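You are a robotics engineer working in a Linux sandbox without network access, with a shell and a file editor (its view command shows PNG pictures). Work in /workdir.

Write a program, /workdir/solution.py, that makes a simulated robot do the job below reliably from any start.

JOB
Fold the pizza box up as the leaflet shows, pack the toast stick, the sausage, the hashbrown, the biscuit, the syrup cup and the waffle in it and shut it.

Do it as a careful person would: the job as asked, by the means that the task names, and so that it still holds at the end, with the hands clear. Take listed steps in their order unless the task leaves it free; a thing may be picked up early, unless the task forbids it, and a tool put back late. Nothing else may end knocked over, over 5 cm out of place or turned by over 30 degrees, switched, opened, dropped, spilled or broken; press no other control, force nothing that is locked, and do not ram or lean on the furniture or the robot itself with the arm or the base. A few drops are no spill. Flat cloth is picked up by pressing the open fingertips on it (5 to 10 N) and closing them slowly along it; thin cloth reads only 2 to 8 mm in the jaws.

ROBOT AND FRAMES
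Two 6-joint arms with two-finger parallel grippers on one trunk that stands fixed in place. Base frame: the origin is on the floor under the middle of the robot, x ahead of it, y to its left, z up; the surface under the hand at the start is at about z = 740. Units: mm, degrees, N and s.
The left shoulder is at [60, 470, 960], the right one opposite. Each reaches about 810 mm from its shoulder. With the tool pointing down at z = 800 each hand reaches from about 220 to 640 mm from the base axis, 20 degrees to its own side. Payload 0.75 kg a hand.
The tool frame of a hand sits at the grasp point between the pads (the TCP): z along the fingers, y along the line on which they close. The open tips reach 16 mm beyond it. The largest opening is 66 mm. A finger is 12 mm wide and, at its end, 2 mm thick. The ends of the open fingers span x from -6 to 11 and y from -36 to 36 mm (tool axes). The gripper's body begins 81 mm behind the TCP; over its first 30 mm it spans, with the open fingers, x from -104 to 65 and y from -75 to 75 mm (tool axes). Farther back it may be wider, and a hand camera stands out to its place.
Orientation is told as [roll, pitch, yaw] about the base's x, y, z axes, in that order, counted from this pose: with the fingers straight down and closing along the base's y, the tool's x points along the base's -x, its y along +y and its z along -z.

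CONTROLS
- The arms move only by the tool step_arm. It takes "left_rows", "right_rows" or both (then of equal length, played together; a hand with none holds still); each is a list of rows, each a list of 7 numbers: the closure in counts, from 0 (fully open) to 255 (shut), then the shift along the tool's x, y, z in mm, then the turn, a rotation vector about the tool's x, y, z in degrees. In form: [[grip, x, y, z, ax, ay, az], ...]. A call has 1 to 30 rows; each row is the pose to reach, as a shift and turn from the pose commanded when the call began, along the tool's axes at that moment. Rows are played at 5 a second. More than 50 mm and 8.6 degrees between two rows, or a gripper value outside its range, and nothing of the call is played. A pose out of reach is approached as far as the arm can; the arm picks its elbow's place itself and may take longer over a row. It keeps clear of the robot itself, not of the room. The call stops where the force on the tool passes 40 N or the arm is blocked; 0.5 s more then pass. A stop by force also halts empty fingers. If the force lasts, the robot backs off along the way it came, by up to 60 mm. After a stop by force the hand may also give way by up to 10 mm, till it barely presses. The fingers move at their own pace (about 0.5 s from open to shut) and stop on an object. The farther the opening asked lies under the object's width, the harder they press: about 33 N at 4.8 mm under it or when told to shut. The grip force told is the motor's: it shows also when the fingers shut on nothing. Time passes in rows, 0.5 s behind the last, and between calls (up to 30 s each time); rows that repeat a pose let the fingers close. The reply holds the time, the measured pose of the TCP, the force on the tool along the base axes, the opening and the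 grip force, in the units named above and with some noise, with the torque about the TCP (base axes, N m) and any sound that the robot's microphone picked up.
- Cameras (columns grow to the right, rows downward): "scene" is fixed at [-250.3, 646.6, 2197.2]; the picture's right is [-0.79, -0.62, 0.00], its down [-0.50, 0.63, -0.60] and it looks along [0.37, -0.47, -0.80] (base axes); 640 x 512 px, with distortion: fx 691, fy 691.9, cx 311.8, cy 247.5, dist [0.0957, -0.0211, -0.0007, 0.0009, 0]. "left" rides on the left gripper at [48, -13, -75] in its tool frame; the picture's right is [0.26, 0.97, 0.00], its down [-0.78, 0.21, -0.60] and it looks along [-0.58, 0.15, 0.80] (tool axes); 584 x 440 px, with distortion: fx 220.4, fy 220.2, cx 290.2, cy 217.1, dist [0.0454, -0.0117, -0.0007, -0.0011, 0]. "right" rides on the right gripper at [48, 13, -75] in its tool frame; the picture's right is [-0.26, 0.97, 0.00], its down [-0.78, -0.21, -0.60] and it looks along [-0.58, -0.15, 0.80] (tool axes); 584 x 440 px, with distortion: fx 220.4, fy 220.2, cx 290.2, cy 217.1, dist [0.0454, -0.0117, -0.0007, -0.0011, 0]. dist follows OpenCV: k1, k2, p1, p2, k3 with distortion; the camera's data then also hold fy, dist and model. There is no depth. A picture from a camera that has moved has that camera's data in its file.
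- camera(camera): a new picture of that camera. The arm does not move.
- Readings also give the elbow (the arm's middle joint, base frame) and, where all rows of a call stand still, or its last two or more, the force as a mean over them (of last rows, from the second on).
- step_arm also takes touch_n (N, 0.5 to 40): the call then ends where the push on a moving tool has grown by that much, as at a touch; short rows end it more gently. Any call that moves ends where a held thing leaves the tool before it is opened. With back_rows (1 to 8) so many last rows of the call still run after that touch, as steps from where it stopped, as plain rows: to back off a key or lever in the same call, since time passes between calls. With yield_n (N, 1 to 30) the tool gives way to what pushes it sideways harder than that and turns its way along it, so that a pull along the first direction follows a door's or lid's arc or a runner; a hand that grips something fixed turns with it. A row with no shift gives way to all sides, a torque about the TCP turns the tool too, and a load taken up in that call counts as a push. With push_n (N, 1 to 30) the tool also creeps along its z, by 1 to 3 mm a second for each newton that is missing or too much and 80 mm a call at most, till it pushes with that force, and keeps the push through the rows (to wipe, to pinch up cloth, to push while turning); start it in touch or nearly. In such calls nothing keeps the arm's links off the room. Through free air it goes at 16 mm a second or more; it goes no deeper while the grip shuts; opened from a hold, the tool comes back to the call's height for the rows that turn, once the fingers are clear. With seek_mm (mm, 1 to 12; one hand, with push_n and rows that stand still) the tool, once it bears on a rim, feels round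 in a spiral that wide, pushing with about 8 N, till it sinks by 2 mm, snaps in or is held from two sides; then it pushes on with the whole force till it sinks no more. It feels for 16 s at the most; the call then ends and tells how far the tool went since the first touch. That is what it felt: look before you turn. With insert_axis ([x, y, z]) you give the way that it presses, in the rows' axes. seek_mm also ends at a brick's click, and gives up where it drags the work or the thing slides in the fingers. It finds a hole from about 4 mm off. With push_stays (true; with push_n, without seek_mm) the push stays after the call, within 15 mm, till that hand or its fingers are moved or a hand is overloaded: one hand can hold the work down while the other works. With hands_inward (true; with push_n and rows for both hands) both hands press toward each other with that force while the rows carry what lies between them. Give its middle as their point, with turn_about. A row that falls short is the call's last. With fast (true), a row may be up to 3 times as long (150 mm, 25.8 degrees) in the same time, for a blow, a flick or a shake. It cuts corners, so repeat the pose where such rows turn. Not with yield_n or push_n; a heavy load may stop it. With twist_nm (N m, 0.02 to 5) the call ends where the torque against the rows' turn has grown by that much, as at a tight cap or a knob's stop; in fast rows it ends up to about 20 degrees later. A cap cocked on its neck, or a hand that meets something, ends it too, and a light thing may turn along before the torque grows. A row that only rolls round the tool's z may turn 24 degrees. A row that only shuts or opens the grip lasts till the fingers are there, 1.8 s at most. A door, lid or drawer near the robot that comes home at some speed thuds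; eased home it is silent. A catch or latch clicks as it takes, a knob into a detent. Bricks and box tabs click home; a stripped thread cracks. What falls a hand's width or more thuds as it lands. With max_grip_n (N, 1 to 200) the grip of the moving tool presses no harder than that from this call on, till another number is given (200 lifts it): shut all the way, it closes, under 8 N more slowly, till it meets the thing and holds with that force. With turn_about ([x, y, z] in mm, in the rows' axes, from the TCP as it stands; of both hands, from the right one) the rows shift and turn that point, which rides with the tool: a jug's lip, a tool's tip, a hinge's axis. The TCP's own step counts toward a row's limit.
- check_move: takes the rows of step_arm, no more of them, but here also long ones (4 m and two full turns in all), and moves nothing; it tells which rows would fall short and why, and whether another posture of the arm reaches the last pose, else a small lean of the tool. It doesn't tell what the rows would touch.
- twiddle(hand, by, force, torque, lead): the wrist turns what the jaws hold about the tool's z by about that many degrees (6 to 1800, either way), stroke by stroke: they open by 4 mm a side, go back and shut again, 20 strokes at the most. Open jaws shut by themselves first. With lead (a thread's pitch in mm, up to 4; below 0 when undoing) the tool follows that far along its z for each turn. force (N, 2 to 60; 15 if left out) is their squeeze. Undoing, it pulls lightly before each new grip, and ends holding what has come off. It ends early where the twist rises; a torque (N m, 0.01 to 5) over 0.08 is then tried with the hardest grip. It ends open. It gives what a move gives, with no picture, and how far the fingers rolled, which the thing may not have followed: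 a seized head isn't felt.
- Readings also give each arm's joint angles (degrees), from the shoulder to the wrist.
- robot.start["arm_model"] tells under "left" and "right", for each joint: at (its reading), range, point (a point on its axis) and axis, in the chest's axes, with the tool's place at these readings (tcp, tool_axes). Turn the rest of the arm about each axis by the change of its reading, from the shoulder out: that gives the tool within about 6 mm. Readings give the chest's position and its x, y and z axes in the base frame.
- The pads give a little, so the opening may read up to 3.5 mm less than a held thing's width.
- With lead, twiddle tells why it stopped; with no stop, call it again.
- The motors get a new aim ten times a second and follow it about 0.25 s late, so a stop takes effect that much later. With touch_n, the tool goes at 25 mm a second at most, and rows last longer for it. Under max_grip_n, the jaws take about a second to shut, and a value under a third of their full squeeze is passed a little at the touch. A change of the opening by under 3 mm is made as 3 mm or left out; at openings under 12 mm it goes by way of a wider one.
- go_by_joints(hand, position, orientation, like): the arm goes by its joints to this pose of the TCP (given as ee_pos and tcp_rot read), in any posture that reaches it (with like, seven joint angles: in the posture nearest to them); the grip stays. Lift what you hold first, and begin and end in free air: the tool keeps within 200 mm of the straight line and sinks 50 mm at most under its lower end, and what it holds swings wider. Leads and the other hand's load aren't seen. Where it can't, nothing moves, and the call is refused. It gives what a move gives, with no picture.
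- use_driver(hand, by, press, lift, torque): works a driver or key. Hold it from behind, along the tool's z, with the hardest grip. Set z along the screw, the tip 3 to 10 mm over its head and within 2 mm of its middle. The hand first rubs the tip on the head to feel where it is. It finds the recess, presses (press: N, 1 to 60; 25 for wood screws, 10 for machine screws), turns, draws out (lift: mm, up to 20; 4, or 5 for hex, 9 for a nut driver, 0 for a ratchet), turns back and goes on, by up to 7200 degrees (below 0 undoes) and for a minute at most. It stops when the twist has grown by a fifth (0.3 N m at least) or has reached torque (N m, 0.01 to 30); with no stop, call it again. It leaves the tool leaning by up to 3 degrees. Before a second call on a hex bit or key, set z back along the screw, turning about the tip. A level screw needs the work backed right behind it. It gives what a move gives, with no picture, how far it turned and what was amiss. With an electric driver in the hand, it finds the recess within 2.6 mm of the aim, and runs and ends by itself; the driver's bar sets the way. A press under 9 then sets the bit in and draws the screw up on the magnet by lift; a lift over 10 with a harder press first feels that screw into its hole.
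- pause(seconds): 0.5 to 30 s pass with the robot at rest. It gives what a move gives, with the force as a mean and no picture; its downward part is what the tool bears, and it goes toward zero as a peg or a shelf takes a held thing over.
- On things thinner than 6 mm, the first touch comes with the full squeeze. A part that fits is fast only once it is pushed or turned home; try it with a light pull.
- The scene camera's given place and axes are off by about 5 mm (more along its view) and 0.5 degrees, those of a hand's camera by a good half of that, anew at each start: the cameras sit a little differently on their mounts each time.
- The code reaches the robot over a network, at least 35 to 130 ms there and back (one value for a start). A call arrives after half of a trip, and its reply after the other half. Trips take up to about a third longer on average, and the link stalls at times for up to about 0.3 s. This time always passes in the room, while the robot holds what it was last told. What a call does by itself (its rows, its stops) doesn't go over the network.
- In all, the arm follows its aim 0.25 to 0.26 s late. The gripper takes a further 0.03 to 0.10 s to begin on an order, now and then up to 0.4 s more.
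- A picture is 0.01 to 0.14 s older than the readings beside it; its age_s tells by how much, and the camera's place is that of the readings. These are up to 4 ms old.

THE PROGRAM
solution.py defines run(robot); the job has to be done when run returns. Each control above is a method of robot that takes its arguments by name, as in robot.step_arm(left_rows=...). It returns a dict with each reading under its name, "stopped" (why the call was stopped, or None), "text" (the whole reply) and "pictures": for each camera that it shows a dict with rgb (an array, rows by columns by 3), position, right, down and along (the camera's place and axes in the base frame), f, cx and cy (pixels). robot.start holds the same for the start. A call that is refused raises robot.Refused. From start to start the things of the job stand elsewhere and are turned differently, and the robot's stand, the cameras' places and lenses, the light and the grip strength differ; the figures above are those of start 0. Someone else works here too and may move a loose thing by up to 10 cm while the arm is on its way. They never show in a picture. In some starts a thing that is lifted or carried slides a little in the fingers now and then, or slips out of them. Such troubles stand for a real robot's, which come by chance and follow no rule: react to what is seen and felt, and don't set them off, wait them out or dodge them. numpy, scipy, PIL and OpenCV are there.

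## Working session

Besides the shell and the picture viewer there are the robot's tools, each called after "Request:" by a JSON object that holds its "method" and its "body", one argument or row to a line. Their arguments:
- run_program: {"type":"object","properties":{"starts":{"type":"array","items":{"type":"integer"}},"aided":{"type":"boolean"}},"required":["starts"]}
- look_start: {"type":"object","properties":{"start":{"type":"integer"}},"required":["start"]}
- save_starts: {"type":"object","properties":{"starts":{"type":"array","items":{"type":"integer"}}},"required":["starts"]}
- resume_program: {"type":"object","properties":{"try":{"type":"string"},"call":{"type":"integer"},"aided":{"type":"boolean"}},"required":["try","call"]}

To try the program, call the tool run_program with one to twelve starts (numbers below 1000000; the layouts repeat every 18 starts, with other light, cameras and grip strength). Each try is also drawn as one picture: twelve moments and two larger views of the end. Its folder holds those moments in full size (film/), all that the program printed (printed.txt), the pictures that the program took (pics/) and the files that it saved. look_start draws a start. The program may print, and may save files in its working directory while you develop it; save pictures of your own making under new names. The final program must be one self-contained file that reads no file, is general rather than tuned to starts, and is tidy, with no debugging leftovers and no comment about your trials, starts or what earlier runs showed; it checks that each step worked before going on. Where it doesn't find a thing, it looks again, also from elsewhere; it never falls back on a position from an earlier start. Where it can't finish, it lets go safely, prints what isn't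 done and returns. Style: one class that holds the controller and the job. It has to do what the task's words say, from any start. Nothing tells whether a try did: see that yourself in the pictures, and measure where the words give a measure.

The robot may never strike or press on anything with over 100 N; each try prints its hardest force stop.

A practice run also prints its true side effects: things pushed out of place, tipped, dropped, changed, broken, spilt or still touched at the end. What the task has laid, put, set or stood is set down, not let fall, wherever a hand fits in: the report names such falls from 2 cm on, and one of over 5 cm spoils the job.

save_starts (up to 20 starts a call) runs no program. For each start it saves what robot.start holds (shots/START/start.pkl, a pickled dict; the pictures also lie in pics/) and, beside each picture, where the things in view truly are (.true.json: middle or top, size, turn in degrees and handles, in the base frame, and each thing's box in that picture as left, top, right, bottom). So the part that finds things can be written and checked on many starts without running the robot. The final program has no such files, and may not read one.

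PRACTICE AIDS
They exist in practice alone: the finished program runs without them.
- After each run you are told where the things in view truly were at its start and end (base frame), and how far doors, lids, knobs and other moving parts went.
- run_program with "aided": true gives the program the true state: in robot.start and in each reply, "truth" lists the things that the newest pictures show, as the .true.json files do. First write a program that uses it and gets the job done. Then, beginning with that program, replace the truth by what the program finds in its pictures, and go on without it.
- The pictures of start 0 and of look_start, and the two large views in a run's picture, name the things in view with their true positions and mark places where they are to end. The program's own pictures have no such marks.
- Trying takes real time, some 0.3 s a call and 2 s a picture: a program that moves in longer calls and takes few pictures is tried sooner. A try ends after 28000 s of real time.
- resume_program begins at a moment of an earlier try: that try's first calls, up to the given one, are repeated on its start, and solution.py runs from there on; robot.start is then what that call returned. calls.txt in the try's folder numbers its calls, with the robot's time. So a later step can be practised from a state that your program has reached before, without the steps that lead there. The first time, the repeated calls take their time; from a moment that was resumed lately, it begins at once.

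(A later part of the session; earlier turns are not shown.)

```bash
cd /workdir; df -h . | tail -1; for s in 281 271 278 279; do echo == $s; grep -E 'RETRY|MARK|click' runs/081_start$s/log.txt | cut -c1-170 | head -40; done; wc -l src/*.py
```

```text
/dev/vda        252G   18G   65G  22% /
== 281
[7 8s] MARK stage1 call 7
[18 38s] MARK stage2 call 18
[80 162s] MARK near call 80
[100 203s] RETRY fold_easiest the arm stopped short: stopped in row 2 (right hand): the force on the tool passed its limit at 40 N (the readings are from after the stop);
[163 334s] MARK far call 163
[163 334s] MARK stage3 call 163
[184 397s] MARK near_front_ear call 184
[199 449s] MARK near_back_ear call 199
[211 491s] MARK far_back_ear call 211
[224 534s] MARK far_front_ear call 224
[224 534s] MARK stage4 call 224
[290 662s] RETRY fold_easiest the arm stopped short: stopped in row 2 (right hand): the force on the tool passed its limit at 40 N (the readings are from after the stop);
[350 778s] MARK inner call 350
[374 842s] MARK ready call 374
[413 921s] MARK clamped call 413
[436 974s] NOTE ['heard: click, click']
[444 997s] MARK stage5 call 444
[527 1171s] MARK near_wing call 527
[611 1346s] MARK far_wing call 611
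[667 1453s] MARK flap call 667
[667 1453s] MARK stage6 call 667
[727 1643s] MARK stage7 call 727
[950 2218s] MARK stage8 call 950
[983 2285s] RETRY shut the flap is caught on the front wall
[1028 2402s] MARK stage9 call 1028
[1028 2402s] MARK end call 1028
== 271
[7 9s] MARK stage1 call 7
[18 38s] MARK stage2 call 18
[82 162s] MARK near call 82
[158 308s] MARK far call 158
[158 308s] MARK stage3 call 158
[171 352s] MARK near_front_ear call 171
[183 393s] MARK far_back_ear call 183
[195 435s] MARK far_front_ear call 195
[214 493s] MARK near_back_ear call 214
[214 493s] MARK stage4 call 214
[335 705s] MARK inner call 335
[359 767s] MARK ready call 359
[395 840s] MARK clamped call 395
[416 876s] NOTE ['heard: click, click']
[425 900s] MARK stage5 call 425
[513 1076s] MARK far_wing call 513
[567 1179s] RETRY fold_easiest the near wing panel doesn't stand
[628 1307s] MARK near_wing call 628
[684 1409s] MARK flap call 684
[684 1409s] MARK stage6 call 684
[720 1528s] RETRY fold_back the right hand can't reach [ 481. -142.  902.]
[752 1647s] RETRY fold_back the right hand can't reach [ 481. -141.  903.]
[790 1773s] RETRY fold_back the right hand can't reach [ 480. -142.  902.]
[796 1783s] MARK end call 796
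== 278
[7 8s] MARK stage1 call 7
[18 36s] MARK stage2 call 18
[90 176s] MARK far call 90
[156 310s] MARK near call 156
[156 310s] MARK stage3 call 156
[169 352s] MARK near_front_ear call 169
[183 396s] MARK far_front_ear call 183
[197 439s] MARK far_back_ear call 197
[217 498s] MARK near_back_ear call 217
[217 498s] MARK stage4 call 217
[316 674s] MARK inner call 316
[347 751s] RETRY close_front the left hand's camera doesn't see the box
[354 773s] MARK ready call 354
[373 823s] RETRY close_front the left hand doesn't get under the front wall
[388 862s] MARK ready call 388
[400 888s] RETRY close_front the left hand doesn't get under the front wall
[409 912s] MARK ready call 409
[419 937s] RETRY close_front the left hand doesn't get under the front wall
[428 961s] MARK ready call 428
[441 988s] RETRY close_front the left hand doesn't get under the front wall
[449 1002s] MARK end call 449
== 279
[7 8s] MARK stage1 call 7
[18 36s] MARK stage2 call 18
[88 173s] MARK near call 88
[167 324s] MARK far call 167
[167 324s] MARK stage3 call 167
[180 368s] MARK near_front_ear call 180
[192 409s] MARK far_front_ear call 192
[206 453s] MARK far_back_ear call 206
[219 494s] MARK near_back_ear call 219
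[219 494s] MARK stage4 call 219
[322 674s] MARK inner call 322
[352 752s] MARK ready call 352
[391 826s] MARK clamped call 391
[409 858s] NOTE ['heard: click, click']
[418 884s] MARK stage5 call 418
[487 1027s] MARK far_wing call 487
[567 1198s] MARK near_wing call 567
[636 1315s] MARK flap call 636
[636 1315s] MARK stage6 call 636
[669 1420s] RETRY fold_back the wing isn't between the fingers
[731 1614s] RETRY fold_back the box can't be found
[737 1634s] RETRY fold_back the box can't be found
[741 1645s] MARK end call 741
   344 src/a_head.py
   285 src/b_motion.py
   334 src/c_vision.py
   160 src/c_wplace.py
   295 src/d_fold.py
   363 src/e_walls.py
   333 src/f_food.py
   114 src/x_job.py
   160 src/z_dev.py
  2388 total
```

```bash
cd /workdir; cat src/e_walls.py
```

```text
    # ------------------------------------------------------------------ the front wall

    def outside(self, sense, slant, y, z, lean, width):
        """The left hand's pose with its outer fingertip there, leaning out over the front wall and along it."""
        axes = turn(self.way(-lean, 0, 0)) @ turn(self.way(0, -slant, 0))
        across, along = axes @ self.way(0, 1, 0), axes @ -Z
        return (self.at(0, y, z) - across * width / 2,
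                np.array([np.cross(across * sense, along), across * sense, along]).T, width)

    def holding_floor(self, height=0.0):
        """The right hand's pose with both fingertips on the back of the floor."""
        return self.at(0, -62, CARD + 1.5 + height), self.tool((0, 0.4, -1), (-1, 0, 0)), 56.0

    def front_cost(self, spot):
        """The cost of working on the front wall with the left hand, while the right one holds the floor."""
        wall = spot(0, 101.5)
        ahead, toward = spot(0, 102.5) - wall, SHOULDER["left"][:2] - wall
        reach = np.linalg.norm(toward, axis=1)
        bearing = np.degrees(np.arctan2(ahead[:, 0] * toward[:, 1] - ahead[:, 1] * toward[:, 0], (ahead * toward).sum(1)))
        return (0.4 * excess(reach - 540) + 2 * excess(reach - 690) + 1.2 * excess(np.abs(bearing - 35) - 8)
                + 2 * excess(BEAM + 105 - np.minimum(wall[:, 0], spot(0, -100)[:, 0] + 10))
                + 3 * excess(15 - on_map(self.room, spot(0, 175))) + 3 * excess(25 - on_map(self.support, spot(0, 165))))

    def survey_left(self):
        """Learns how the left hand and its camera sit, from views of the box's front."""
        toward = (self.at(0, 100, 0) - SHOULDER["left"]) * [1, 1, 0]
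        out, pictures = unit(toward), []
        for back, side, lean, yaw, height in ((150, 0, 10, 0, 170), (110, 50, 30, 60, 160), (110, -10, 30, -60, 160),
                                              (50, 20, 38, -90, 150), (50, 20, 38, 90, 150)):
            tip = SHOULDER["left"] + out * min(np.linalg.norm(toward) - back, 560 + 3.3 * lean) + np.cross(Z, out) * side
            tool = turn(np.cross(out, Z) * lean) @ turn(Z * (np.degrees(np.arctan2(out[1], out[0])) + yaw)) @ DOWN
            self.travel("left", vec(max(tip[0], BEAM + 130), tip[1], TABLE + height), tool, height=0)
            pictures.append(self.shoot("left"))
        self.calibrate(pictures)

    def fold_front(self):
        """The left hand raises the front wall and bends the inner wall over the ears, while the right one holds the floor."""
        raised = int(self.state[FOLD["front"]] > 35)

        def arc(radius, angle):
            a = np.radians(angle)
            return 101.5 + radius * np.cos(a), 1.5 + radius * np.sin(a), np.interp(angle, [15, 85], [33 + 21 * raised, 54]), OPEN

        rise = [arc(*place) for place in ((49, 16), (48, 32), (47, 46), (45, 60), (44, 72), (43, 82), (42, 88))][raised:]
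        way_in = [(y, z, *rise[0][2:]) for y, z in (
            ((185, 70), (165, 48)) if raised else ((200, 85), (190, 36), (176, 17), (165, 8)))]

        def cost(sense, slant):
            steps = way_in + [(158, 1, 33, OPEN), (140, 72, 33, 0)] * (not raised) + rise + [(103, 40, 52, 20), (150, 80, 50, 50)]
            return (self.strain("left", [self.outside(sense, slant, *step) for step in steps])
                    + abs(slant) / 2 + excess(BEAM + 105 + 1.7 * slant - self.at(0, 100, 0)[0]) / 2)

        sense, slant = min(product((1, -1), range(-16, 25, 4)), key=lambda way: cost(*way))
        self.log("front", sense, slant, cost(sense, slant))
        if cost(sense, slant) == np.inf:
            raise Failed("the left hand can't reach the front wall")

        def outside(y, z, lean, width):
            return self.outside(sense, slant, y, z + self.table_felt, lean, width)

        def fingertip():
            """The outer fingertip's y and z."""
            return self.local(self.fingertips("left", sense)[1])[1:] - [0, self.table_felt]

        def go(step, inward=0.0, down=0.0, speed=4):
            self.state[BOX][:2] = (self.pose("right")[0] - held)[:2]
            self.move("left", (*outside(*step), self.way(0, -inward, -down)), speed=speed)
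            self.tell(f"go {np.round(step)} {fingertip()}", "left")

        self.travel("left", *outside(*way_in[0]))
        with suppress(Failed):
            self.look("left")
        self.travel("right", *self.holding_floor(12))
        self.settle("right")
        self.press("right", self.holding_floor(), 18)
        held = self.pose("right")[0] - self.at(0, 0, 0)
        if self.state[FOLD["front"]] < 14:
            self.lift_front(outside)
        self.move("left", outside(*way_in[1]), speed=10)
        self.settle("left")
        if not raised:
            self.move("left", *[outside(*step) for step in way_in[2:]], speed=6)
            self.press("left", outside(158, 1.2, 33, OPEN), 7)
            self.tell(f"under {fingertip()}", "left")
            if np.abs(fingertip() - [158, 1.2]).max() > 11:
                raise Failed("the left hand doesn't get under the front wall")
            self.table_felt += fingertip()[1] - 1.2
        self.assume("front", 46, 11)
        for step in rise:
            go(step)
            self.strive("left")
        self.effort["left"][:] = 0
        for y in range(101, 84, -3):
            go((y, *rise[-1][1:]), 5)
            resistance = vec(*self.reading["left_contact_force"]) @ self.way(0, 1, 0)
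            if resistance > 5.5:
                break
        else:
            raise Failed("the front wall isn't up")
        for name, angle in (("front", 52), ("top", 20), ("inner", 66)):
            self.assume(name, angle, 9)
        wall = fingertip()[0] + min(0.4 * (resistance - 5), 3)
        self.squeeze, down = 15.0, 0.0
        for width in (OPEN, 54, 45, 37, 30, 24, 20):
            go((wall, 41, 52, width), 3, down, speed=2)
            down = np.clip(down + 0.7 * (fingertip()[1] - 41) + 1.5, 0, 12)
        if self.opening("left") > 34 or abs(fingertip()[0] - wall) > 9:
            raise Failed("the inner wall doesn't bend over")
        self.latch_front(outside, fingertip)

    def lift_front(self, outside):
        """Lifts the front wall by a light grip on the inner wall, so that a gap for a fingertip stays under it."""
        rotation, shift = panel_poses(self.state)["inner"]

        def pose(along, angle, width):
            """With the tip that far up the inner wall, and the front wall at that angle."""
            arm = self.local(rotation @ vec(0, 161.4 + along, CARD / 2) + shift) - vec(0, 101.5, CARD / 2)
            arm = turn(X * excess(angle - self.state[FOLD["front"]])) @ arm * (1 + angle / 800)
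            _, y, z = vec(0, 101.5, CARD / 2) + arm + turn(X * -33) @ Y * width / 2
            return outside(y, z, 33, width)

        self.move("left", pose(72, 0, 38), speed=12)
        self.settle("left")
        self.move("left", pose(30, 0, 38), speed=7)
        self.squeeze = 5.0
        self.grip("left", 0, rows=6)
        self.tell("inner held", "left")
        if not 0.8 < self.opening("left") < 12:
            raise Failed("the inner wall isn't between the fingers")
        self.move("left", *[pose(30, angle, 0) for angle in range(6, 43, 6)], speed=5)
        self.tell("lifted", "left")
        self.call("pause", seconds=8)
        self.move("left", pose(30, 32, 0), pose(30, 22, 0), pose(30, 20, 30), speed=5)
        self.tell("lift free", "left")
        self.squeeze = 200.0
        self.assume("front", 18, 7)

    def latch_front(self, outside, fingertip):
        """The right hand pushes the inner wall's foot to the slots; the left one presses it down till its tabs click.

        The left hand holds the wall near its top: a hold lower down would tip the box over.
        """
        wall = fingertip()[0]

        def pushing(y, z):
            return self.pushing(-X, 0, fingertip()[0] - 103 + y, z, 42, 44.0)

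        def push(foot, outward, down):
            self.play({"right": self.track("right", [(*pushing(*foot), self.way(0, outward, -outward / 3))], 4, least=3),
                       "left": self.track("left", [(*outside(wall, 41, 52, 20), self.way(0, -3 - outward, -down))], 4, least=3)})
            self.tell(f"push {foot} {outward}"); self.tell(f"press {down} {fingertip()}", "left")

        self.move("left", (*outside(wall, 41, 52, 20), self.way(0, -3, -11)))
        self.mark("clamped")
        self.move("right", self.holding_floor(4), speed=3)
        self.move("right", self.holding_floor(70), pushing(56, 84), speed=14)
        self.settle("right", tries=2)
        for foot, outward in (((58, 58), 0), ((60, 40), 1), ((68, 30), 3), ((77, 23), 5), ((85, 19), 7), ((93, 17), 7)):
            push(foot, outward, 10)
        self.squeeze = 200.0
        for outward in (7, 10, 13):
            for down in range(12, 46, 3):
                push((93, 17), outward, down)
                if self.clicks or np.linalg.norm(self.reading["left_contact_force"]) > 31:
                    break
            self.call("pause", seconds=3 if self.clicks else HOLD)
            push((93, 17), outward, 8)
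            if self.clicks:
                break
        push((78, 22), 0, 4)
        self.move("right", pushing(26, 62), speed=14)
        y, z = fingertip()
        self.move("left", outside(y + 2, z, 52, 29), outside(y + 5, z, 52, 45), speed=1.5)
        self.tell("loose", "left")
        self.move("left", outside(150, 80, 50, 50), speed=12)
        if not self.clicks:
            raise Failed("the front wall's tabs aren't in their slots")

    # ------------------------------------------------------------------ the lid

    def lid_pose(self, back, lid):
        """The lid's rotation and shift with the back wall and the lid folded that far."""
        state = self.state.copy()
        state[LID] = back, lid
        return panel_poses(state)["lid"]

    def back_cost(self, spot):
        """The cost of holding the tray with the left hand while the right one works on the lid."""
        reach = np.linalg.norm(spot(0, 20) - SHOULDER["left"][:2], axis=1)
        return (0.3 * excess(reach - 580) + 2 * excess(reach - 690) + 2 * excess(BEAM + 110 - spot(0, 20)[:, 0])
                + 3 * excess(90 - on_map(self.support, spot(0, 0)))
                + self.upright_cost(spot(88, -80), 0) + self.upright_cost(spot(-88, -80), 90)
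                + np.minimum(*(self.upright_cost(spot(s * 92, 65), 90) + self.upright_cost(spot(s * 92, -330), 80)
                               for s in (1, -1))))

    def pin_tray(self):
        """The left hand presses both fingertips on the floor or, where it can't reach that, on the front wall's top."""
        def pose(sense, place, lean, yaw, height=0.0):
            return (self.at(*place) + Z * height,
                    turn(Z * yaw) @ turn(self.way(-lean, 0, 0)) @ self.tool(-Z, X * sense), OPEN)

        def cost(way):
            strain = self.strain("left", [pose(*way, 70), pose(*way)])
            if strain == np.inf:
                return strain
            middles, radii = arm_balls("left", inverse("left", *pose(*way)[:2]), OPEN)
            gap = min(clearance(middles[6:], radii[6:], walls), (middles[:, 2] - radii)[12:].min() - TABLE - 22)
            rear = (self.local(middles)[:, 1] - radii)[12:17].min()  # the right hand works behind this
            return strain + 3 * excess(9 - gap) + 2 * excess(5 - rear) + abs(way[3]) / 10 + way[1][1] / 5 + 1.6 * way[1][2]

        walls = self.solids(["front", "inner", *SIDES])
        way = min([*product((1, -1), product((-20, 0, 20), (22, 34, 46), [CARD + 2]), (22, 30, 38), range(-30, 31, 10)),
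                   *product((1, -1), [(0, 98, 58)], (25, 35, 45), (-5, 0, 5))], key=cost)
        self.log("pin tray", way)
        self.travel("left", *pose(*way, 12))
        self.settle("left")
        self.press("left", pose(*way), 20 if way[1][2] < 10 else 12)
        return partial(pose, *way)

    def tuck_ear(self, side):
        """Squeezes a back ear toward its side wall, so that it no longer sticks out over the back wall."""
        s = SIDES[side]

        def pose(sense, angle, radius, height=0.0):
            cos, sin = np.cos(np.radians(angle)), np.sin(np.radians(angle))
            behind = self.at(s * (96.5 - radius * sin + 3 * cos), -98 - radius * cos - 3 * sin, 12 + height)
            outside = self.at(s * np.interp(angle, [80, 160], [120, 108]), -57, 12 + height)
            return self.spanning(behind + unit(outside - behind) * min(np.linalg.norm(outside - behind), OPEN),
                                 behind, -Z, sense)

        sweep = ((45, 24), (80, 27), (110, 31), (135, 35), (163, 38))
        pose = partial(pose, min((1, -1), key=lambda sense: self.strain("right", [pose(sense, *step) for step in sweep])))
        self.travel("right", *pose(*sweep[0], 55))
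        self.settle("right")
        self.move("right", pose(*sweep[0]), speed=9)
        self.peek("behind ear")
        self.squeeze = 15.0
        self.move("right", *[pose(*step) for step in sweep[1:]], speed=5)
        self.peek("tucked")
        self.call("pause", seconds=HOLD)
        self.move("right", *[pose(*step) for step in sweep[-2:0:-1]], speed=8)
        self.move("right", pose(*sweep[1], 60), speed=20)
        self.peek("ear free")
        self.state[FOLD[side + " back ear"]] = 92

    def raise_back(self):
        """Takes a wing between the fingers and bends first the back wall and then the lid, so that the lid stays up."""
        def pose(s, sense, back, lid, width=0.0, height=0.0):
            rotation, shift = self.lid_pose(back, lid)
            return (rotation @ vec(s * 90.5, -262, 22 + height) + shift,
                    rotation @ turn(X * 45) @ turn(Y * -3 * s) @ turn(Z * 90 * sense) @ DOWN, width)

        start = self.state[LID]
        up = list(np.linspace(start + [8, 3], (86, 3), 9))
        over = list(np.linspace(up[-1], (34, 58), 6)[1:])
        way = min(product((1, -1), (1, -1)), key=lambda way: self.strain(
            "right", [pose(*way, *angles) for angles in [start] + up + over]))
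        self.log("wing", way, self.strain("right", [pose(*way, *angles) for angles in [start] + up + over]))
        pose = partial(pose, *way)
        self.travel("right", *pose(*start, 40, 45))
        self.settle("right")
        self.move("right", pose(*start, 40), speed=12)
        self.squeeze = 14.0
        self.grip("right", 0, rows=5)
        self.peek("wing held")
        if not 0.8 < self.opening() < 5:
            raise Failed("the wing isn't between the fingers")
        self.expect_lid(35, 30)
        for swing in (up, over):
            for angles in swing:
                self.move("right", pose(*angles), speed=8)
                self.strive("right")
            self.call("pause", seconds=HOLD)
        self.move("right", pose(40, 40), pose(42, 26), speed=8)
        self.peek("lowered")
        self.grip("right", 30, rows=2)
        self.peek("let go")
        tip, tool, _ = pose(42, 26)
        self.move("right", (tip - tool[:, 2] * 70, tool), speed=15)
        self.peek("lid free")

    def lid_angle(self):
        """How far the lid has turned from the table; it is shut at 180."""
        return self.state[FOLD["back"]] + self.state[FOLD["lid"]]

    def expect_lid(self, back, lid):
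        self.state[LID] = back, lid
        self.forget(LID, [5, 15])
        self.forget(BOX, [6, 6, 2])

    def pushing(self, closing, yaw, y, z, lean, width=0.0):
        """A hand's pose with its tip there, leaning back from it and then turned by a yaw."""
        return self.at(0, y, z), turn(Z * yaw) @ turn(self.way(lean, 0, 0)) @ self.tool(-Z, closing), width

    def push_lid(self, speed, **poses):
        """Takes the lid one step on; tells whether it gave way, as it does unless it is caught on something."""
        tracks = {hand: self.track(hand, [pose], speed) for hand, pose in poses.items()}
        rows = max(map(len, tracks.values()))
        self.play({hand: self.track(hand, [pose], speed, least=rows) for hand, pose in poses.items()})
        miss = np.linalg.norm(self.pose("right")[0] - poses["right"][0])
        self.peek(f"push {self.local(poses['right'][0])[1:]} miss {miss:.1f}", "left")
        return miss < 5 or np.linalg.norm(self.reading["right_contact_force"]) < 11

    def shut_lid(self):
        """The right hand pushes the lid over and down, while the left one tucks the flap in behind the front wall.

        The push begins at the lid's crease and sets the back wall upright first: else the wings catch on the back ears.
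        """
        rotation, shift = self.lid_pose(*self.state[LID])
        _, rear, top = self.local(rotation @ vec(0, -346, 0) + shift)
        arc = [(-101.5 - 66 * np.cos(np.radians(a)), 1.5 + 66 * np.sin(np.radians(a)), np.interp(a, [45, 92], [60, 42]))
               for a in np.linspace(np.clip(self.state[FOLD["back"]] + 10, 33, 70), 93, 6)]
        approach = [(min(rear, arc[0][0]) - 40, 80, arc[0][2]), (arc[0][0] - 22, arc[0][1] + 2, arc[0][2])]
        over = arc + [(-84, 77, 35), (-57, 88, 25), (-20, 93, 20)]
        down = [(-8, 84, 20), (1, 76, 20), (6, 69, 20), (8, 55, 20)]
        tuck = [(138, 135), (108, 128), (97, 113), (81, 102), (82, 80), (83, 66), (89, 66)]
        ways = [(closing, yaw) for closing in (Y, -Y) for yaw in range(-45, 16, 15)]
        pushing = partial(self.pushing, *min(ways, key=lambda way: abs(way[1]) / 2 + self.strain(
            "right", [self.pushing(*way, *step) for step in approach + over + down], alone=True)))
        closing, yaw, lean = min(product((Y, -Y), range(-45, 46, 15), (-48, -40)), key=lambda way: abs(way[1]) / 3 + way[2] + self.strain(
            "left", [self.pushing(*way[:2], *place, way[2]) for place in tuck + [(105, 32)]], alone=True))
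        guiding = partial(self.pushing, closing, yaw, lean=lean)
        self.log("shut", pushing.args, closing, yaw, lean, self.lid_angle(), self.strain("right", [pushing(*step) for step in approach + over + down], alone=True), self.strain("left", [guiding(*place) for place in tuck + [(105, 32)]], alone=True))
        self.squeeze = 10.0
        self.travel("left", *guiding(*tuck[0]))
        with suppress(Failed):
            self.sight_tray(self.shoot("left"))
        self.move("left", guiding(130, 60), guiding(116, 32), speed=14)
        self.settle("left")
        self.move("left", guiding(106, 32), speed=4)
        self.travel("right", *pushing(*approach[0]), height=TABLE + min(top, 200) + 40)
        self.move("right", pushing(*approach[1]), speed=10)
        self.settle("right", tries=2)
        self.peek("behind", "left")
        self.expect_lid(80, 60)
        if not all(self.push_lid(6, right=pushing(*step)) for step in over):
            raise Failed("the lid is caught")
        self.move("left", guiding(135, 45), guiding(*tuck[0]), guiding(*tuck[1]), speed=14)
        for hand in HANDS:
            self.settle(hand, tries=2)
        self.snap("left", "before")
        self.move("left", guiding(*tuck[2]), guiding(*tuck[3]), speed=4)
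        self.settle("left", tries=2)
        self.snap("left", "tucked"); self.tell("tucked", "left")
        depth = 0
        for step, (y, z) in zip(down, tuck[4:]):
            while not self.push_lid(3, right=pushing(*step), left=guiding(y - depth, z)):
                depth += 6
                if depth > 18:
                    raise Failed("the flap is caught on the front wall")
            self.tell("guide", "left")
        self.snap("left", "in")
        self.move("left", guiding(110, 76), guiding(140, 110), speed=8)
        self.peek("left off", "left")
        self.press("right", pushing(*down[-1]), 6)
        self.peek("pressed", "left")
        self.call("pause", seconds=HOLD)
        self.move("right", pushing(8, 70, 20), speed=3)
        self.peek("eased", "left")
        self.move("right", pushing(-20, 160, 20), speed=15)
        self.peek("released", "left")
        self.expect_lid(88, 91)
```

```bash
cd /workdir; cat src/x_job.py; cat src/c_wplace.py
```

```text
    # ------------------------------------------------------------------ the job

    def get_ready(self):
        """Finds the blank and the board and maps the table, from pictures with the arms in three places."""
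        for hand in HANDS:
            self.anchor(hand)
        pictures = [self.shoot("scene")]
        for places in (dict(PARKED, right=ASIDE), PARKED):
            self.play({hand: self.track(hand, [(places[hand], DOWN)], 45) for hand in HANDS})
            pictures.append(self.shoot("scene"))
        _, self.state[BOX], best = max(((*self.find_blank(picture), picture) for picture in pictures), key=lambda found: found[0])
        self.forget(BOX, [15, 15, 3])
        self.learn_colours(pictures)
        self.observe(best)
        self.map_table(pictures)
        self.find_board(pictures[-1])

    def survey_right(self):
        """Learns how the right hand and its camera sit, from views of the blank."""
        pictures = []
        for (x, y, z), along, yaw in (((-20, -300, 130), (0, 0, -1), 10), ((-20, -200, 130), (0, -0.3, -1), 80),
                                      ((-50, -60, 130), (0.3, 0, -1), 0), ((0, -60, 130), (0, 0.3, -1), -70),
                                      ((-90, -120, 70), (0, 0, -1), 90)):
            tip = self.at(x, y, z)
            self.travel("right", tip + X * excess(BEAM + 110 - tip[0]), self.tool(along, turn(Z * yaw) @ Y), height=0)
            pictures.append(self.shoot("right"))
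        self.calibrate(pictures)

    def fold_sides(self):
        self.fold_all(self.stand_up, self.crease_cost, [(side, along) for side in SIDES for along in (-60, 0, 65)])

    def fold_ears(self):
        self.relocate()
        self.fold_all(self.fold_ear, self.ear_cost, [
            (f"{side} {end} ear", (s, e)) for side, s in SIDES.items() for end, e in (("front", 1), ("back", -1))])

    def fold_front_wall(self):
        self.fold_all(self.stand_up, self.crease_cost, [("inner", 0)])
        self.attempt(self.close_front, tries=5)
        self.attempt(self.relocate, tries=2)

    def close_front(self):
        for side, s in SIDES.items():
            if side not in self.squared:
                self.make_room(lambda spot: self.upright_cost(spot(s * 99, -30), 90))
            if side not in self.squared:
                self.shift(side, self.state[BOX].copy())
                self.relocate()
        self.make_room(self.front_cost)
        self.park("right")
        if "left" not in self.wood:
            self.survey_left()
        self.mark("ready")
        try:
            self.fold_front()
        except Failed:
            if not self.clicks:
                raise
            self.let_go()
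        for name, angle in TRAY.items():
            self.assume(name, angle, FIXED)

    def fold_wings(self):
        self.fold_all(self.stand_up, self.crease_cost,
                      [(side + " wing", along) for side in SIDES for along in (-225, -265, -305)])
        self.fold_all(self.stand_up, self.crease_cost, [("flap", 0)])

    def fold_back(self):
        self.make_room(self.back_cost)
        self.travel("right", self.at(0, -200, 150 + 130 * (self.lid_angle() > 15)), self.tool(-Z, Y))
        pinning = self.pin_tray()
        if self.lid_angle() < 15:
            for side in SIDES:
                self.tuck_ear(side)
        self.raise_back()
        self.move("left", pinning(8), speed=4)
        self.move("left", pinning(75), speed=20)
        self.relocate()
        if self.lid_angle() < 35:
            raise Failed("the lid doesn't stay up")

    def shut(self):
        self.park("right")
        self.shut_lid()
        self.park("left")
        self.view((0, -225, 120), 105)  # from low behind, a lid that gapes shows against the table
        self.look(least=30)
        self.park("right")
        if self.lid_angle() < 172:
            raise Failed("the lid doesn't stay shut")

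    def run(self):
        """Does the steps in turn; where one can't be done, says what is left."""
        steps = [("finding the blank", self.get_ready),
                 ("looking at the blank", partial(self.attempt, self.survey_right, tries=2)),
                 ("folding the side walls", self.fold_sides),
                 ("folding the ears", self.fold_ears),
                 ("folding the front wall", self.fold_front_wall),
                 ("folding the wings and the flap", self.fold_wings),
                 ("raising the back wall and the lid", partial(self.attempt, self.fold_back, tries=3)),
                 ("packing the foods", self.pack),
                 ("shutting the lid", partial(self.attempt, self.shut, tries=3))]
        for count, (_, step) in enumerate(steps):
            if count < getattr(self, "stage", 0): continue  # dev
            try:
                step()
                self.stage = count + 1; self.mark(f"stage{count + 1}")
            except (Failed, self.robot.Refused) as trouble:
                with suppress(Failed, self.robot.Refused):
                    self.let_go()
                print(f"Stopped because {trouble}. Not done: " + ", ".join(name for name, _ in steps[count:]) + ".")
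                return
        print("The box is folded, packed and shut.")
    # ------------------------------------------------------------------ finding the box and moving it

    def look(self, camera="right", least=16):
        self.observe(self.shoot(camera), least)

    def angle(self, name):
        """A fold's angle; 0 while it is in doubt."""
        return self.state[FOLD[name]] * (self.covariance[FOLD[name], FOLD[name]] < 7 ** 2)

    def disturb(self, name, angle):
        """Notes that a panel is being worked on, and should end at about that angle."""
        self.assume(name, angle, 11)
        self.forget(BOX, [5, 5, 2])
        for other in CREASES:
            self.forget(FOLD[other], 3 * (self.state[FOLD[other]] > 20) * (name in family(other)))

    def park(self, hand):
        if np.linalg.norm(self.pose(hand)[0] - PARKED[hand]) > 30:
            self.travel(hand, PARKED[hand], DOWN, OPEN)

    @staticmethod
    def handy(tip):
        """The nearest place to this one at which the upright right hand can hover."""
        radial = (tip - SHOULDER["right"]) * [1, 1, 0]
        return tip + X * excess(BEAM + 115 - tip[0]) - unit(radial) * excess(np.linalg.norm(radial) - 520)

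    def view(self, point, heading):
        """Brings the right hand near a point of the box's frame, with its camera turned about that way."""
        tip = self.handy(self.at(*point))
        tools = (turn(Z * (self.state[BOX][2] + heading + extra)) @ DOWN for extra in (0, 20, -20, 40, -40))
        tool = next((tool for tool in tools if self.reaches("right", tip, tool, 6)), DOWN)
        self.travel("right", tip, tool, OPEN)

    def relocate(self):
        """Finds the box anew. The right hand's camera has the first look while the lid lies flat."""
        flat = self.state[FOLD["back"]] < 15
        self.park("left")
        self.forget(BOX, [40, 40, 12])
        for camera in ("right", "scene")[::1 if flat else -1]:
            if camera == "scene":
                self.park("right")
            else:
                self.view((10, -80, 210 if flat else 260), 0)
            with suppress(Failed):
                return self.look(camera, least=55)
        raise Failed("the box can't be found")

    def best_place(self, costs, bother):
        """Among poses of the box, the one at which one of these ways of doing a step costs least.

        A cost is a function of `spot`, which tells where a point of the box lies in each pose; moving the box
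        at all costs `bother`.
        Returns the pose, the side wall by which to move the box there, and the best way's index.
        """
        walls = [side for side in SIDES if self.angle(side) > 66]
        steps = np.arange(-20, 21) * 12.0
        moves = np.stack(np.meshgrid(steps, steps, np.arange(-10, 11) * 6.0 if walls else [0.0]), -1).reshape(-1, 3)
        moving = moves.any(1)

        def spot(x, y, share=1.0):
            poses = self.state[BOX] + moves * share
            cos, sin = np.cos(np.radians(poses[:, 2])), np.sin(np.radians(poses[:, 2]))
            return poses[:, :2] + np.stack([cos * x - sin * y, sin * x + cos * y], -1)

        edges = self.local(self.edge_points(self.state, EDGE_PLACE))
        front, standing = max(edges[:, 1].max(), 104) + 2, edges[edges[:, 2] > 15][::6, :2]
        rim = np.concatenate([np.linspace(a, b, 8) for s in (1, -1) for a, b in (
            ((0, front), (s * 95, front)), ((s * 95, front), (s * 150, min(front - 45, 150))),
            ((s * 150, min(front - 45, 150)), (s * 150, -100)), ((s * 150, -100), (s * 136, -325)),
            ((s * 136, -325), (s * 40, -395)))])
        room, *midway = (np.min([on_map(self.room, spot(*point, share)) for point in rim], 0)
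                         for share in (1, 0.35, 0.7))
        tightest = np.min([room, *midway], 0)
        total = (3 * moving * excess(18 - room) + 30 * excess(min(room[~moving][0] - 3, 8) - tightest)
                 + 3 * excess(60 - np.minimum(*(on_map(self.support, spot(0, y)) for y in (0, -160))))
                 + excess(110 - np.min([spot(*point)[:, 0] for point in rim[::4]], 0))
                 + 3 * excess(BEAM - 15 - np.min([spot(*point)[:, 0] for point in [(0, 0), *standing]], 0))
                 + 1.5 * excess(np.abs(wrap(self.state[BOX][2] + moves[:, 2] + 8)) - 52)
                 + bother * moving + 0.04 * np.linalg.norm(moves * [1, 1, 3], axis=1))
        handles = np.array([self.upright_cost(spot(SIDES[side] * 99, -30), 90) + self.upright_cost(
            spot(SIDES[side] * 99, -30, 0), 90) for side in walls] or [0 * total])
        ways = np.array([cost(spot) for cost in costs])
        total += handles.min(0) * moving + ways.min(0)
        best = total.argmin()
        self.log("place", moves[best], round(total[best]), round(ways[:, best].min()), "now", round(total[~moving][0]), "room", round(room[best]))
        return self.state[BOX] + moves[best], walls and walls[handles[:, best].argmin()], ways[:, best].argmin()

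    @staticmethod
    def upright_cost(places, span):
        """The cost of working at these places with the right hand upright, when it is that wide."""
        reach = np.linalg.norm(places - SHOULDER["right"][:2], axis=-1)
        return 2 * (excess(BEAM + span - places[:, 0]) + excess(reach - 555) + excess(250 - reach))

    def crease_cost(self, name, along, spot):
        """The cost of raising a panel there. The arm is stiffest across its own plane, and a push
        within that plane changes the force on the pin."""
        _, point, axis, _ = PANELS[name]
        origin, axis, out = point + np.abs(axis[:2]) * along, axis[:2], np.cross(Z, axis)[:2]
        radial = spot(*origin) - SHOULDER["right"][:2]
        reach = np.linalg.norm(radial, axis=1)
        cosine = np.clip((radial * (spot(*origin + out) - spot(*origin))).sum(1) / reach, -1, 1)
        angle = np.degrees(np.arccos(cosine))
        margin = np.minimum(
            np.interp(angle, [0, 15, 30, 45, 105, 120, 135, 180], [450, 490, 525, 535, 500, 450, 410, 395]) - reach,
            reach - np.interp(angle, [0, 30, 60, 120, 180], [320, 260, 220, 230, 300]))
        nearest = np.min([spot(*origin + out * a + axis * b)[:, 0] for a, b in (
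            (105, 30), (105, -30), (25, 110), (25, -110), (-150, 60), (-150, -60))], 0)
        return (22000 * np.abs(cosine) / reach + 2 * excess(20 - margin) + 2 * excess(BEAM + 5 - nearest)
                + 3 * excess(20 - on_map(self.support, spot(*origin + out * 60))))

    def make_room(self, *costs):
        """Slides the box to where one of these ways of doing a step is easiest; tells which."""
        for count in range(4):
            goal, wall, way = self.best_place(costs, 16 + 14 * count)
            if count == 3 or np.array_equal(goal, self.state[BOX]):
                return way
            if wall:
                self.shift(wall, goal)
            else:
                self.drag(goal)
            self.relocate()

    def drag(self, goal):
        """Presses both fingertips on the middle of the flat blank and slides it to a place."""
        way = vec(*(goal - self.state[BOX])[:2], 0)
        start, tool = self.at(0, -85, CARD), self.tool(-Z, Y)
        self.travel("right", start + Z * 10, tool, OPEN)
        self.press("right", (start, tool, OPEN), 7)
        before = self.pose("right")[0]
        self.bear("right", [(start + way * 1.15, tool, OPEN)], unit(way) * 2.5 - Z * 7, speed=8, rows=7)
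        self.state[BOX][:2] += 0.87 * (self.pose("right")[0] - before)[:2]
        self.move("right", (self.pose("right")[0] + Z * 10, tool), speed=5)

    def shift(self, side, goal):
        """Takes a side wall between the fingers and slides the box to a pose."""
        start = self.state[BOX].copy()

        def pose(place, height, sense, width):
            axes = turn(Z * place[2])
            return (vec(*place[:2], TABLE + height) + axes @ vec(SIDES[side] * 99, -30, 0),
                    axes @ turn(Z * 90 * sense) @ DOWN, width)

        sense = min((1, -1), key=lambda sense: self.strain("right", [pose(p, 28, sense, 0) for p in (start, goal)]))
        self.travel("right", *pose(start, 28, sense, 50))
        self.squeeze = 200.0
        self.grip("right", 0, rows=2)
        if not 0.8 < self.opening() < 5:
            self.disturb(side, 60)
            raise Failed("the side wall isn't between the fingers")
        before = self.pose("right")
        count = 1 + int(abs(goal[2] - start[2]) / 4)
        self.move("right", *[pose(start + (goal - start) * k / count, 29, sense, 0) for k in range(1, count + 1)],
                  speed=16)
        after = self.pose("right")
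        yaw = turn_of(after[1] @ before[1].T)[2]
        self.state[BOX] = [*(after[0] + turn(Z * yaw) @ (self.at(0, 0, 0) - before[0]))[:2], start[2] + yaw]
        self.grip("right", 50, rows=2)
        self.squared.add(side)
        if self.angle(side) < 86:
            self.assume(side, 86, 2)
```

```bash
cd /workdir; cat lg2.sh lg3.sh; ./lg2.sh 081_start281 950 1030 | cut -c1-210 | head -120
```

```text
#!/bin/bash
# lg2.sh rundir from [to] [drop-pattern] [width]
grep -v '^ ' /workdir/runs/$1/log.txt | awk -F'[[ ]' -v a=${2:-0} -v b=${3:-9999} '$2>=a && $2<=b' | sed -E "s/ +/ /g; s/\[ /[/g; s/ \]/]/g; s/, 74[12],/,/; s/, 0\)/)/; s/the commanded pose.*//; s/^\[([0-9]+) [0-9]+s\]/\1/; s/, /,/g; s/ box / /; s/ (${4:-NBE|FBE|FW|NW|flap})=[0-9]+//g; s/ tip \[[^]]*\]//" | cut -c1-${5:-170}
grep -A40 Traceback /workdir/runs/$1/log.txt | grep -E 'line|Error|Failed' | tail -5 | cut -c1-150
#!/bin/bash
# lg3.sh run from to [grep]
./lg2.sh $1 $2 $3 'NBE|FBE|FW|NW|flap|back|lid|NFE|FFE|near|far' 400 | grep -vE 'feel|lift|NOTE.*held' | grep -E "${4:-.}" | sed -E 's/ err//; s/ gf / g/; s/ w / w/; s/front=/f/; s/top=/t/; s/inner=/i/; s/\.0\b//g; s/\. / /g; s/\.\]/]/g' | cut -c1-135
950 look left 95/0 d [-7.6 0.9 0.4] top=83~0/78 inner=97~0/101~2/96
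950 spot toast stick left 1.02 at [-51. -41.3 3.] -88 err [-6.6 -0.6] 0.0 1 tilt 0 
950 spot sausage left 1.09 at [-11.2 -49.7 3.] -88 err [-6.6 -0.1] 0.0 1 tilt 0 
950 spot hashbrown left 1.23 at [40. -52.2 3.] -88 err [-7.3 1.6] 0.0 1 tilt 0 
950 spot biscuit left 0.77 at [-50.1 47.5 3.] -1 err [-5.8 0.1] 0.0 -4 tilt 0 
950 spot syrup cup left 0.83 at [-4.6 17.6 3.] -1 err [-6.6 -0.6] 0.0 -2 tilt 0 
950 spot waffle left 0.94 at [53.4 37.4 3.] 1 err [-7.1 -1.4] 0.0 1 tilt 0 
950 MARK stage8 call 950
950 shut (array([0.,1.,0.])) [0. 1. 0.] 0 -48 67.70624929564805 0.00037489650546784027 0.13095179058946574
952 look left 63/3 d [-8.3 2.2 0.2] top=83~0/78 inner=97~0/101
960 behind err [0.6 0.1 -0.7] w 0.0 gf 11.8 F [0.3 -0.4 -0.1] (394,-115,1) front=90 top=78 inner=101 back=37 lid=30 FFE=90
961 push [-148.9 47.4] miss 2.6 err [2.2 -1.2 -0.7] w 0.0 gf 11.2 F [1.1 -0.9 -0.5] (394,-115,1) front=90 top=78 inner=101 back=41 lid=30 FFE=90
962 push [-140.4 54.8] miss 3.4 err [-0.6 -1.9 -2.7] w 0.0 gf 11.5 F [2.1 -0.6 -2.1] (394,-115,1) front=90 top=78 inner=101 back=50 lid=31 FFE=90
963 push [-130.8 60.6] miss 3.4 err [-1. -2.3 -2.3] w 0.0 gf 11.5 F [-0.4 -0.9 -0.5] (394,-115,1) front=90 top=78 inner=101 back=59 lid=32 FFE=90
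964 push [-120.3 64.8] miss 3.4 err [1.3 -2.4 -1.9] w 0.0 gf 11.2 F [-1.2 -1.1 -1.] (394,-115,1) front=90 top=78 inner=101 back=68 lid=35 FFE=90
965 push [-109.3 67.] miss 4.3 err [0.4 -3.8 -2.] w 0.0 gf 11.7 F [-0. -0.9 -0.8] (394,-115,1) front=90 top=78 inner=101 back=76 lid=39 FFE=90
966 push [-98. 67.4] miss 3.2 err [0.5 -2.4 -2.1] w 0.0 gf 11.5 F [0.8 -1.8 0.1] (394,-115,1) front=90 top=78 inner=101 back=87 lid=42 FFE=90
967 push [-84. 77.] miss 2.3 err [1.1 -1.4 -1.4] w 0.0 gf 11.4 F [1.5 0.8 0.3] (394,-115,1) front=90 top=78 inner=101 back=90 lid=45 FFE=90
968 push [-57. 88.] miss 3.7 err [0.5 -3.5 -1.] w 0.0 gf 11.6 F [-1.5 -2. 0.6] (393,-114,1) front=90 top=78 inner=101 back=90 lid=54 FFE=90
969 push [-20. 93.] miss 3.1 err [0.4 -3. -0.6] w 0.0 gf 11.1 F [-0.8 -1.2 0.6] (393,-113,1) front=90 top=78 inner=101 lid=65 FFE=90
978 tucked err [0.1 0.4 -1.4] w 0.0 gf 7.8 F [1.7 2.1 -0.5] (393,-120,2) front=90 top=78 inner=101 lid=73 FFE=90
979 push [-8. 84.] miss 2.2 err [-1.5 1.4 -0.9] w 0.0 gf 11.7 F [-0.2 -0.1 0.1] (393,-124,2) front=90 top=78 inner=101 lid=80 FFE=90
979 guide err [-1.7 0. -1.4] w 0.0 gf 8.1 F [-1. 1.7 0.3] (393,-124,2) front=90 top=78 inner=101 lid=80 FFE=90
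980 push [1. 76.] miss 7.5 err [0.9 -0.8 7.4] w 0.0 gf 11.3 F [-5.7 -7.7 11.7] (394,-124,2) front=90 top=78 inner=101 lid=76 FFE=90
981 push [1. 76.] miss 7.6 err [1. -0.9 7.5] w 0.0 gf 11.6 F [-5.7 -8.2 12.3] (394,-124,2) front=90 top=78 inner=101 lid=76 FFE=91
982 push [1. 76.] miss 7.8 err [1.3 -1.1 7.6] w 0.0 gf 12.4 F [-6.1 -8.3 12.1] (394,-124,2) front=90 top=78 inner=101 lid=76 FFE=91
983 push [1. 76.] miss 9.0 err [3.1 -2.6 8.1] w 0.0 gf 11.7 F [-5.5 -9.3 11.6] (396,-126,1) front=91 top=78 inner=101 lid=76 FFE=91
983 RETRY shut the flap is caught on the front wall
990 look scene 115/0 d [-5.4 -0.8 -0.5] back=52~4/nan lid=41~5/nan
990 shut (array([0.,1.,0.])) [0. 1. 0.] 0 -48 93.4252140700529 0.10851869658021383 1.3309425489180997
992 look left 43/2 d [-7.8 1.4 -0.5] top=83~0/78 inner=97~0/101~2/61
997 behind err [0.4 -0.2 0.1] w 0.0 gf 17.0 F [0.1 -0.1 -0.4] (400,-146,1) front=90 top=78 inner=101 back=50 lid=46 FFE=90
998 push [-132. 60.] miss 2.2 err [1.5 -1.6 0.4] w 0.0 gf 16.3 F [-1.2 0.2 -0.2] (400,-146,1) front=90 top=78 inner=101 back=54 lid=46 FFE=90
999 push [-125.6 62.9] miss 2.2 err [0.9 -1.5 1.2] w 0.0 gf 16.0 F [-1.4 -1.1 0.1] (400,-146,1) front=90 top=78 inner=101 back=60 lid=46 FFE=90
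1000 push [-118.9 65.2] miss 3.3 err [2.3 -2.3 0.3] w 0.0 gf 16.9 F [1. -1. -1.8] (400,-146,1) front=90 top=78 inner=101 back=65 lid=46 FFE=90
1001 push [-112.1 66.6] miss 2.4 err [1.9 -1.3 0.3] w 0.0 gf 16.5 F [-0.3 -0.4 -1.1] (400,-146,1) front=90 top=78 inner=101 back=72 lid=48 FFE=90
1002 push [-105.1 67.4] miss 2.2 err [1. -2. 0.1] w 0.0 gf 16.8 F [0.4 -0.1 -1.7] (400,-146,1) front=90 top=78 inner=101 back=76 lid=50 FFE=90
1003 push [-98. 67.4] miss 2.1 err [1.5 -1.4 -0.3] w 0.0 gf 16.8 F [1.5 0.4 0.1] (400,-145,1) front=90 top=78 inner=101 back=81 lid=54 FFE=90
1004 push [-84. 77.] miss 2.0 err [1.6 -1.1 0.1] w 0.0 gf 16.2 F [-0.2 -0.9 -0.1] (400,-143,1) front=90 top=78 inner=101 back=82 lid=56 FFE=90
1005 push [-57. 88.] miss 1.9 err [-0.2 -1.7 0.7] w 0.0 gf 16.2 F [0.2 -0.8 0.4] (400,-143,1) front=90 top=78 inner=101 back=85 lid=60 FFE=90
1006 push [-20. 93.] miss 1.5 err [1. -1.1 0.3] w 0.0 gf 16.7 F [-0.1 -0.5 -0.4] (400,-143,1) front=90 top=78 inner=101 lid=65 FFE=90
1014 tucked err [-0.2 -0.2 -0.6] w 0.5 gf 0.0 F [0.4 2.1 0.7] (399,-155,1) front=90 top=78 inner=101 lid=74 FFE=90
1015 push [-8. 84.] miss 1.1 err [-1. 0.1 -0.2] w 0.0 gf 16.7 F [-0.4 0.4 0.2] (399,-158,1) front=90 top=78 inner=101 lid=80 FFE=90
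1015 guide err [-1. 0.6 -0.4] w 0.4 gf 0.1 F [-1.3 2.5 0.6] (399,-158,1) front=90 top=78 inner=101 lid=80 FFE=90
1016 push [1. 76.] miss 0.8 err [-0.2 -0.6 0.5] w 0.0 gf 16.6 F [0.8 0.8 0.3] (400,-161,1) front=90 top=78 inner=101 lid=84 FFE=90
1016 guide err [-1.1 1.4 -1.5] w 0.5 gf 0.0 F [0.9 -0.8 -0.2] (400,-161,1) front=90 top=78 inner=101 lid=84 FFE=90
1017 push [6. 69.] miss 1.0 err [0. -0.9 0.5] w 0.0 gf 16.0 F [0.6 0.7 0.7] (400,-161,1) front=90 top=78 inner=101 lid=84 FFE=90
1017 guide err [-4.8 -0.5 -3.5] w 0.5 gf 0.0 F [-1.3 1.5 -0.1] (400,-161,1) front=90 top=78 inner=101 lid=84 FFE=90
1019 left off err [-0.1 -0.9 0.6] w 0.0 gf 16.5 F [0.8 0.8 -0.1] (400,-161,1) front=90 top=78 inner=101 lid=84 far=89
1021 pressed err [0.7 -0.4 6.] w 0.0 gf 16.4 F [-1.7 -2.3 7.7] (401,-160,0) front=90 top=78 inner=101 lid=87 far=89
1023 eased err [-0.7 0. 0.2] w 0.0 gf 16.3 F [1. 0.9 0.3] (401,-160,1) near=89 front=90 top=78 inner=101 lid=84
1024 released err [-1.5 -0.4 -0.4] w 0.0 gf 17.1 F [1.1 0.7 0.3] (401,-160,1) front=90 top=78 inner=101 lid=57 FFE=90
1027 look right 37/0 d [-13.3 -2.4 0.5] top=83~0/78 back=85~7/54 lid=92~22/56~2/41~2/91
1028 MARK stage9 call 1028
1028 MARK end call 1028
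```

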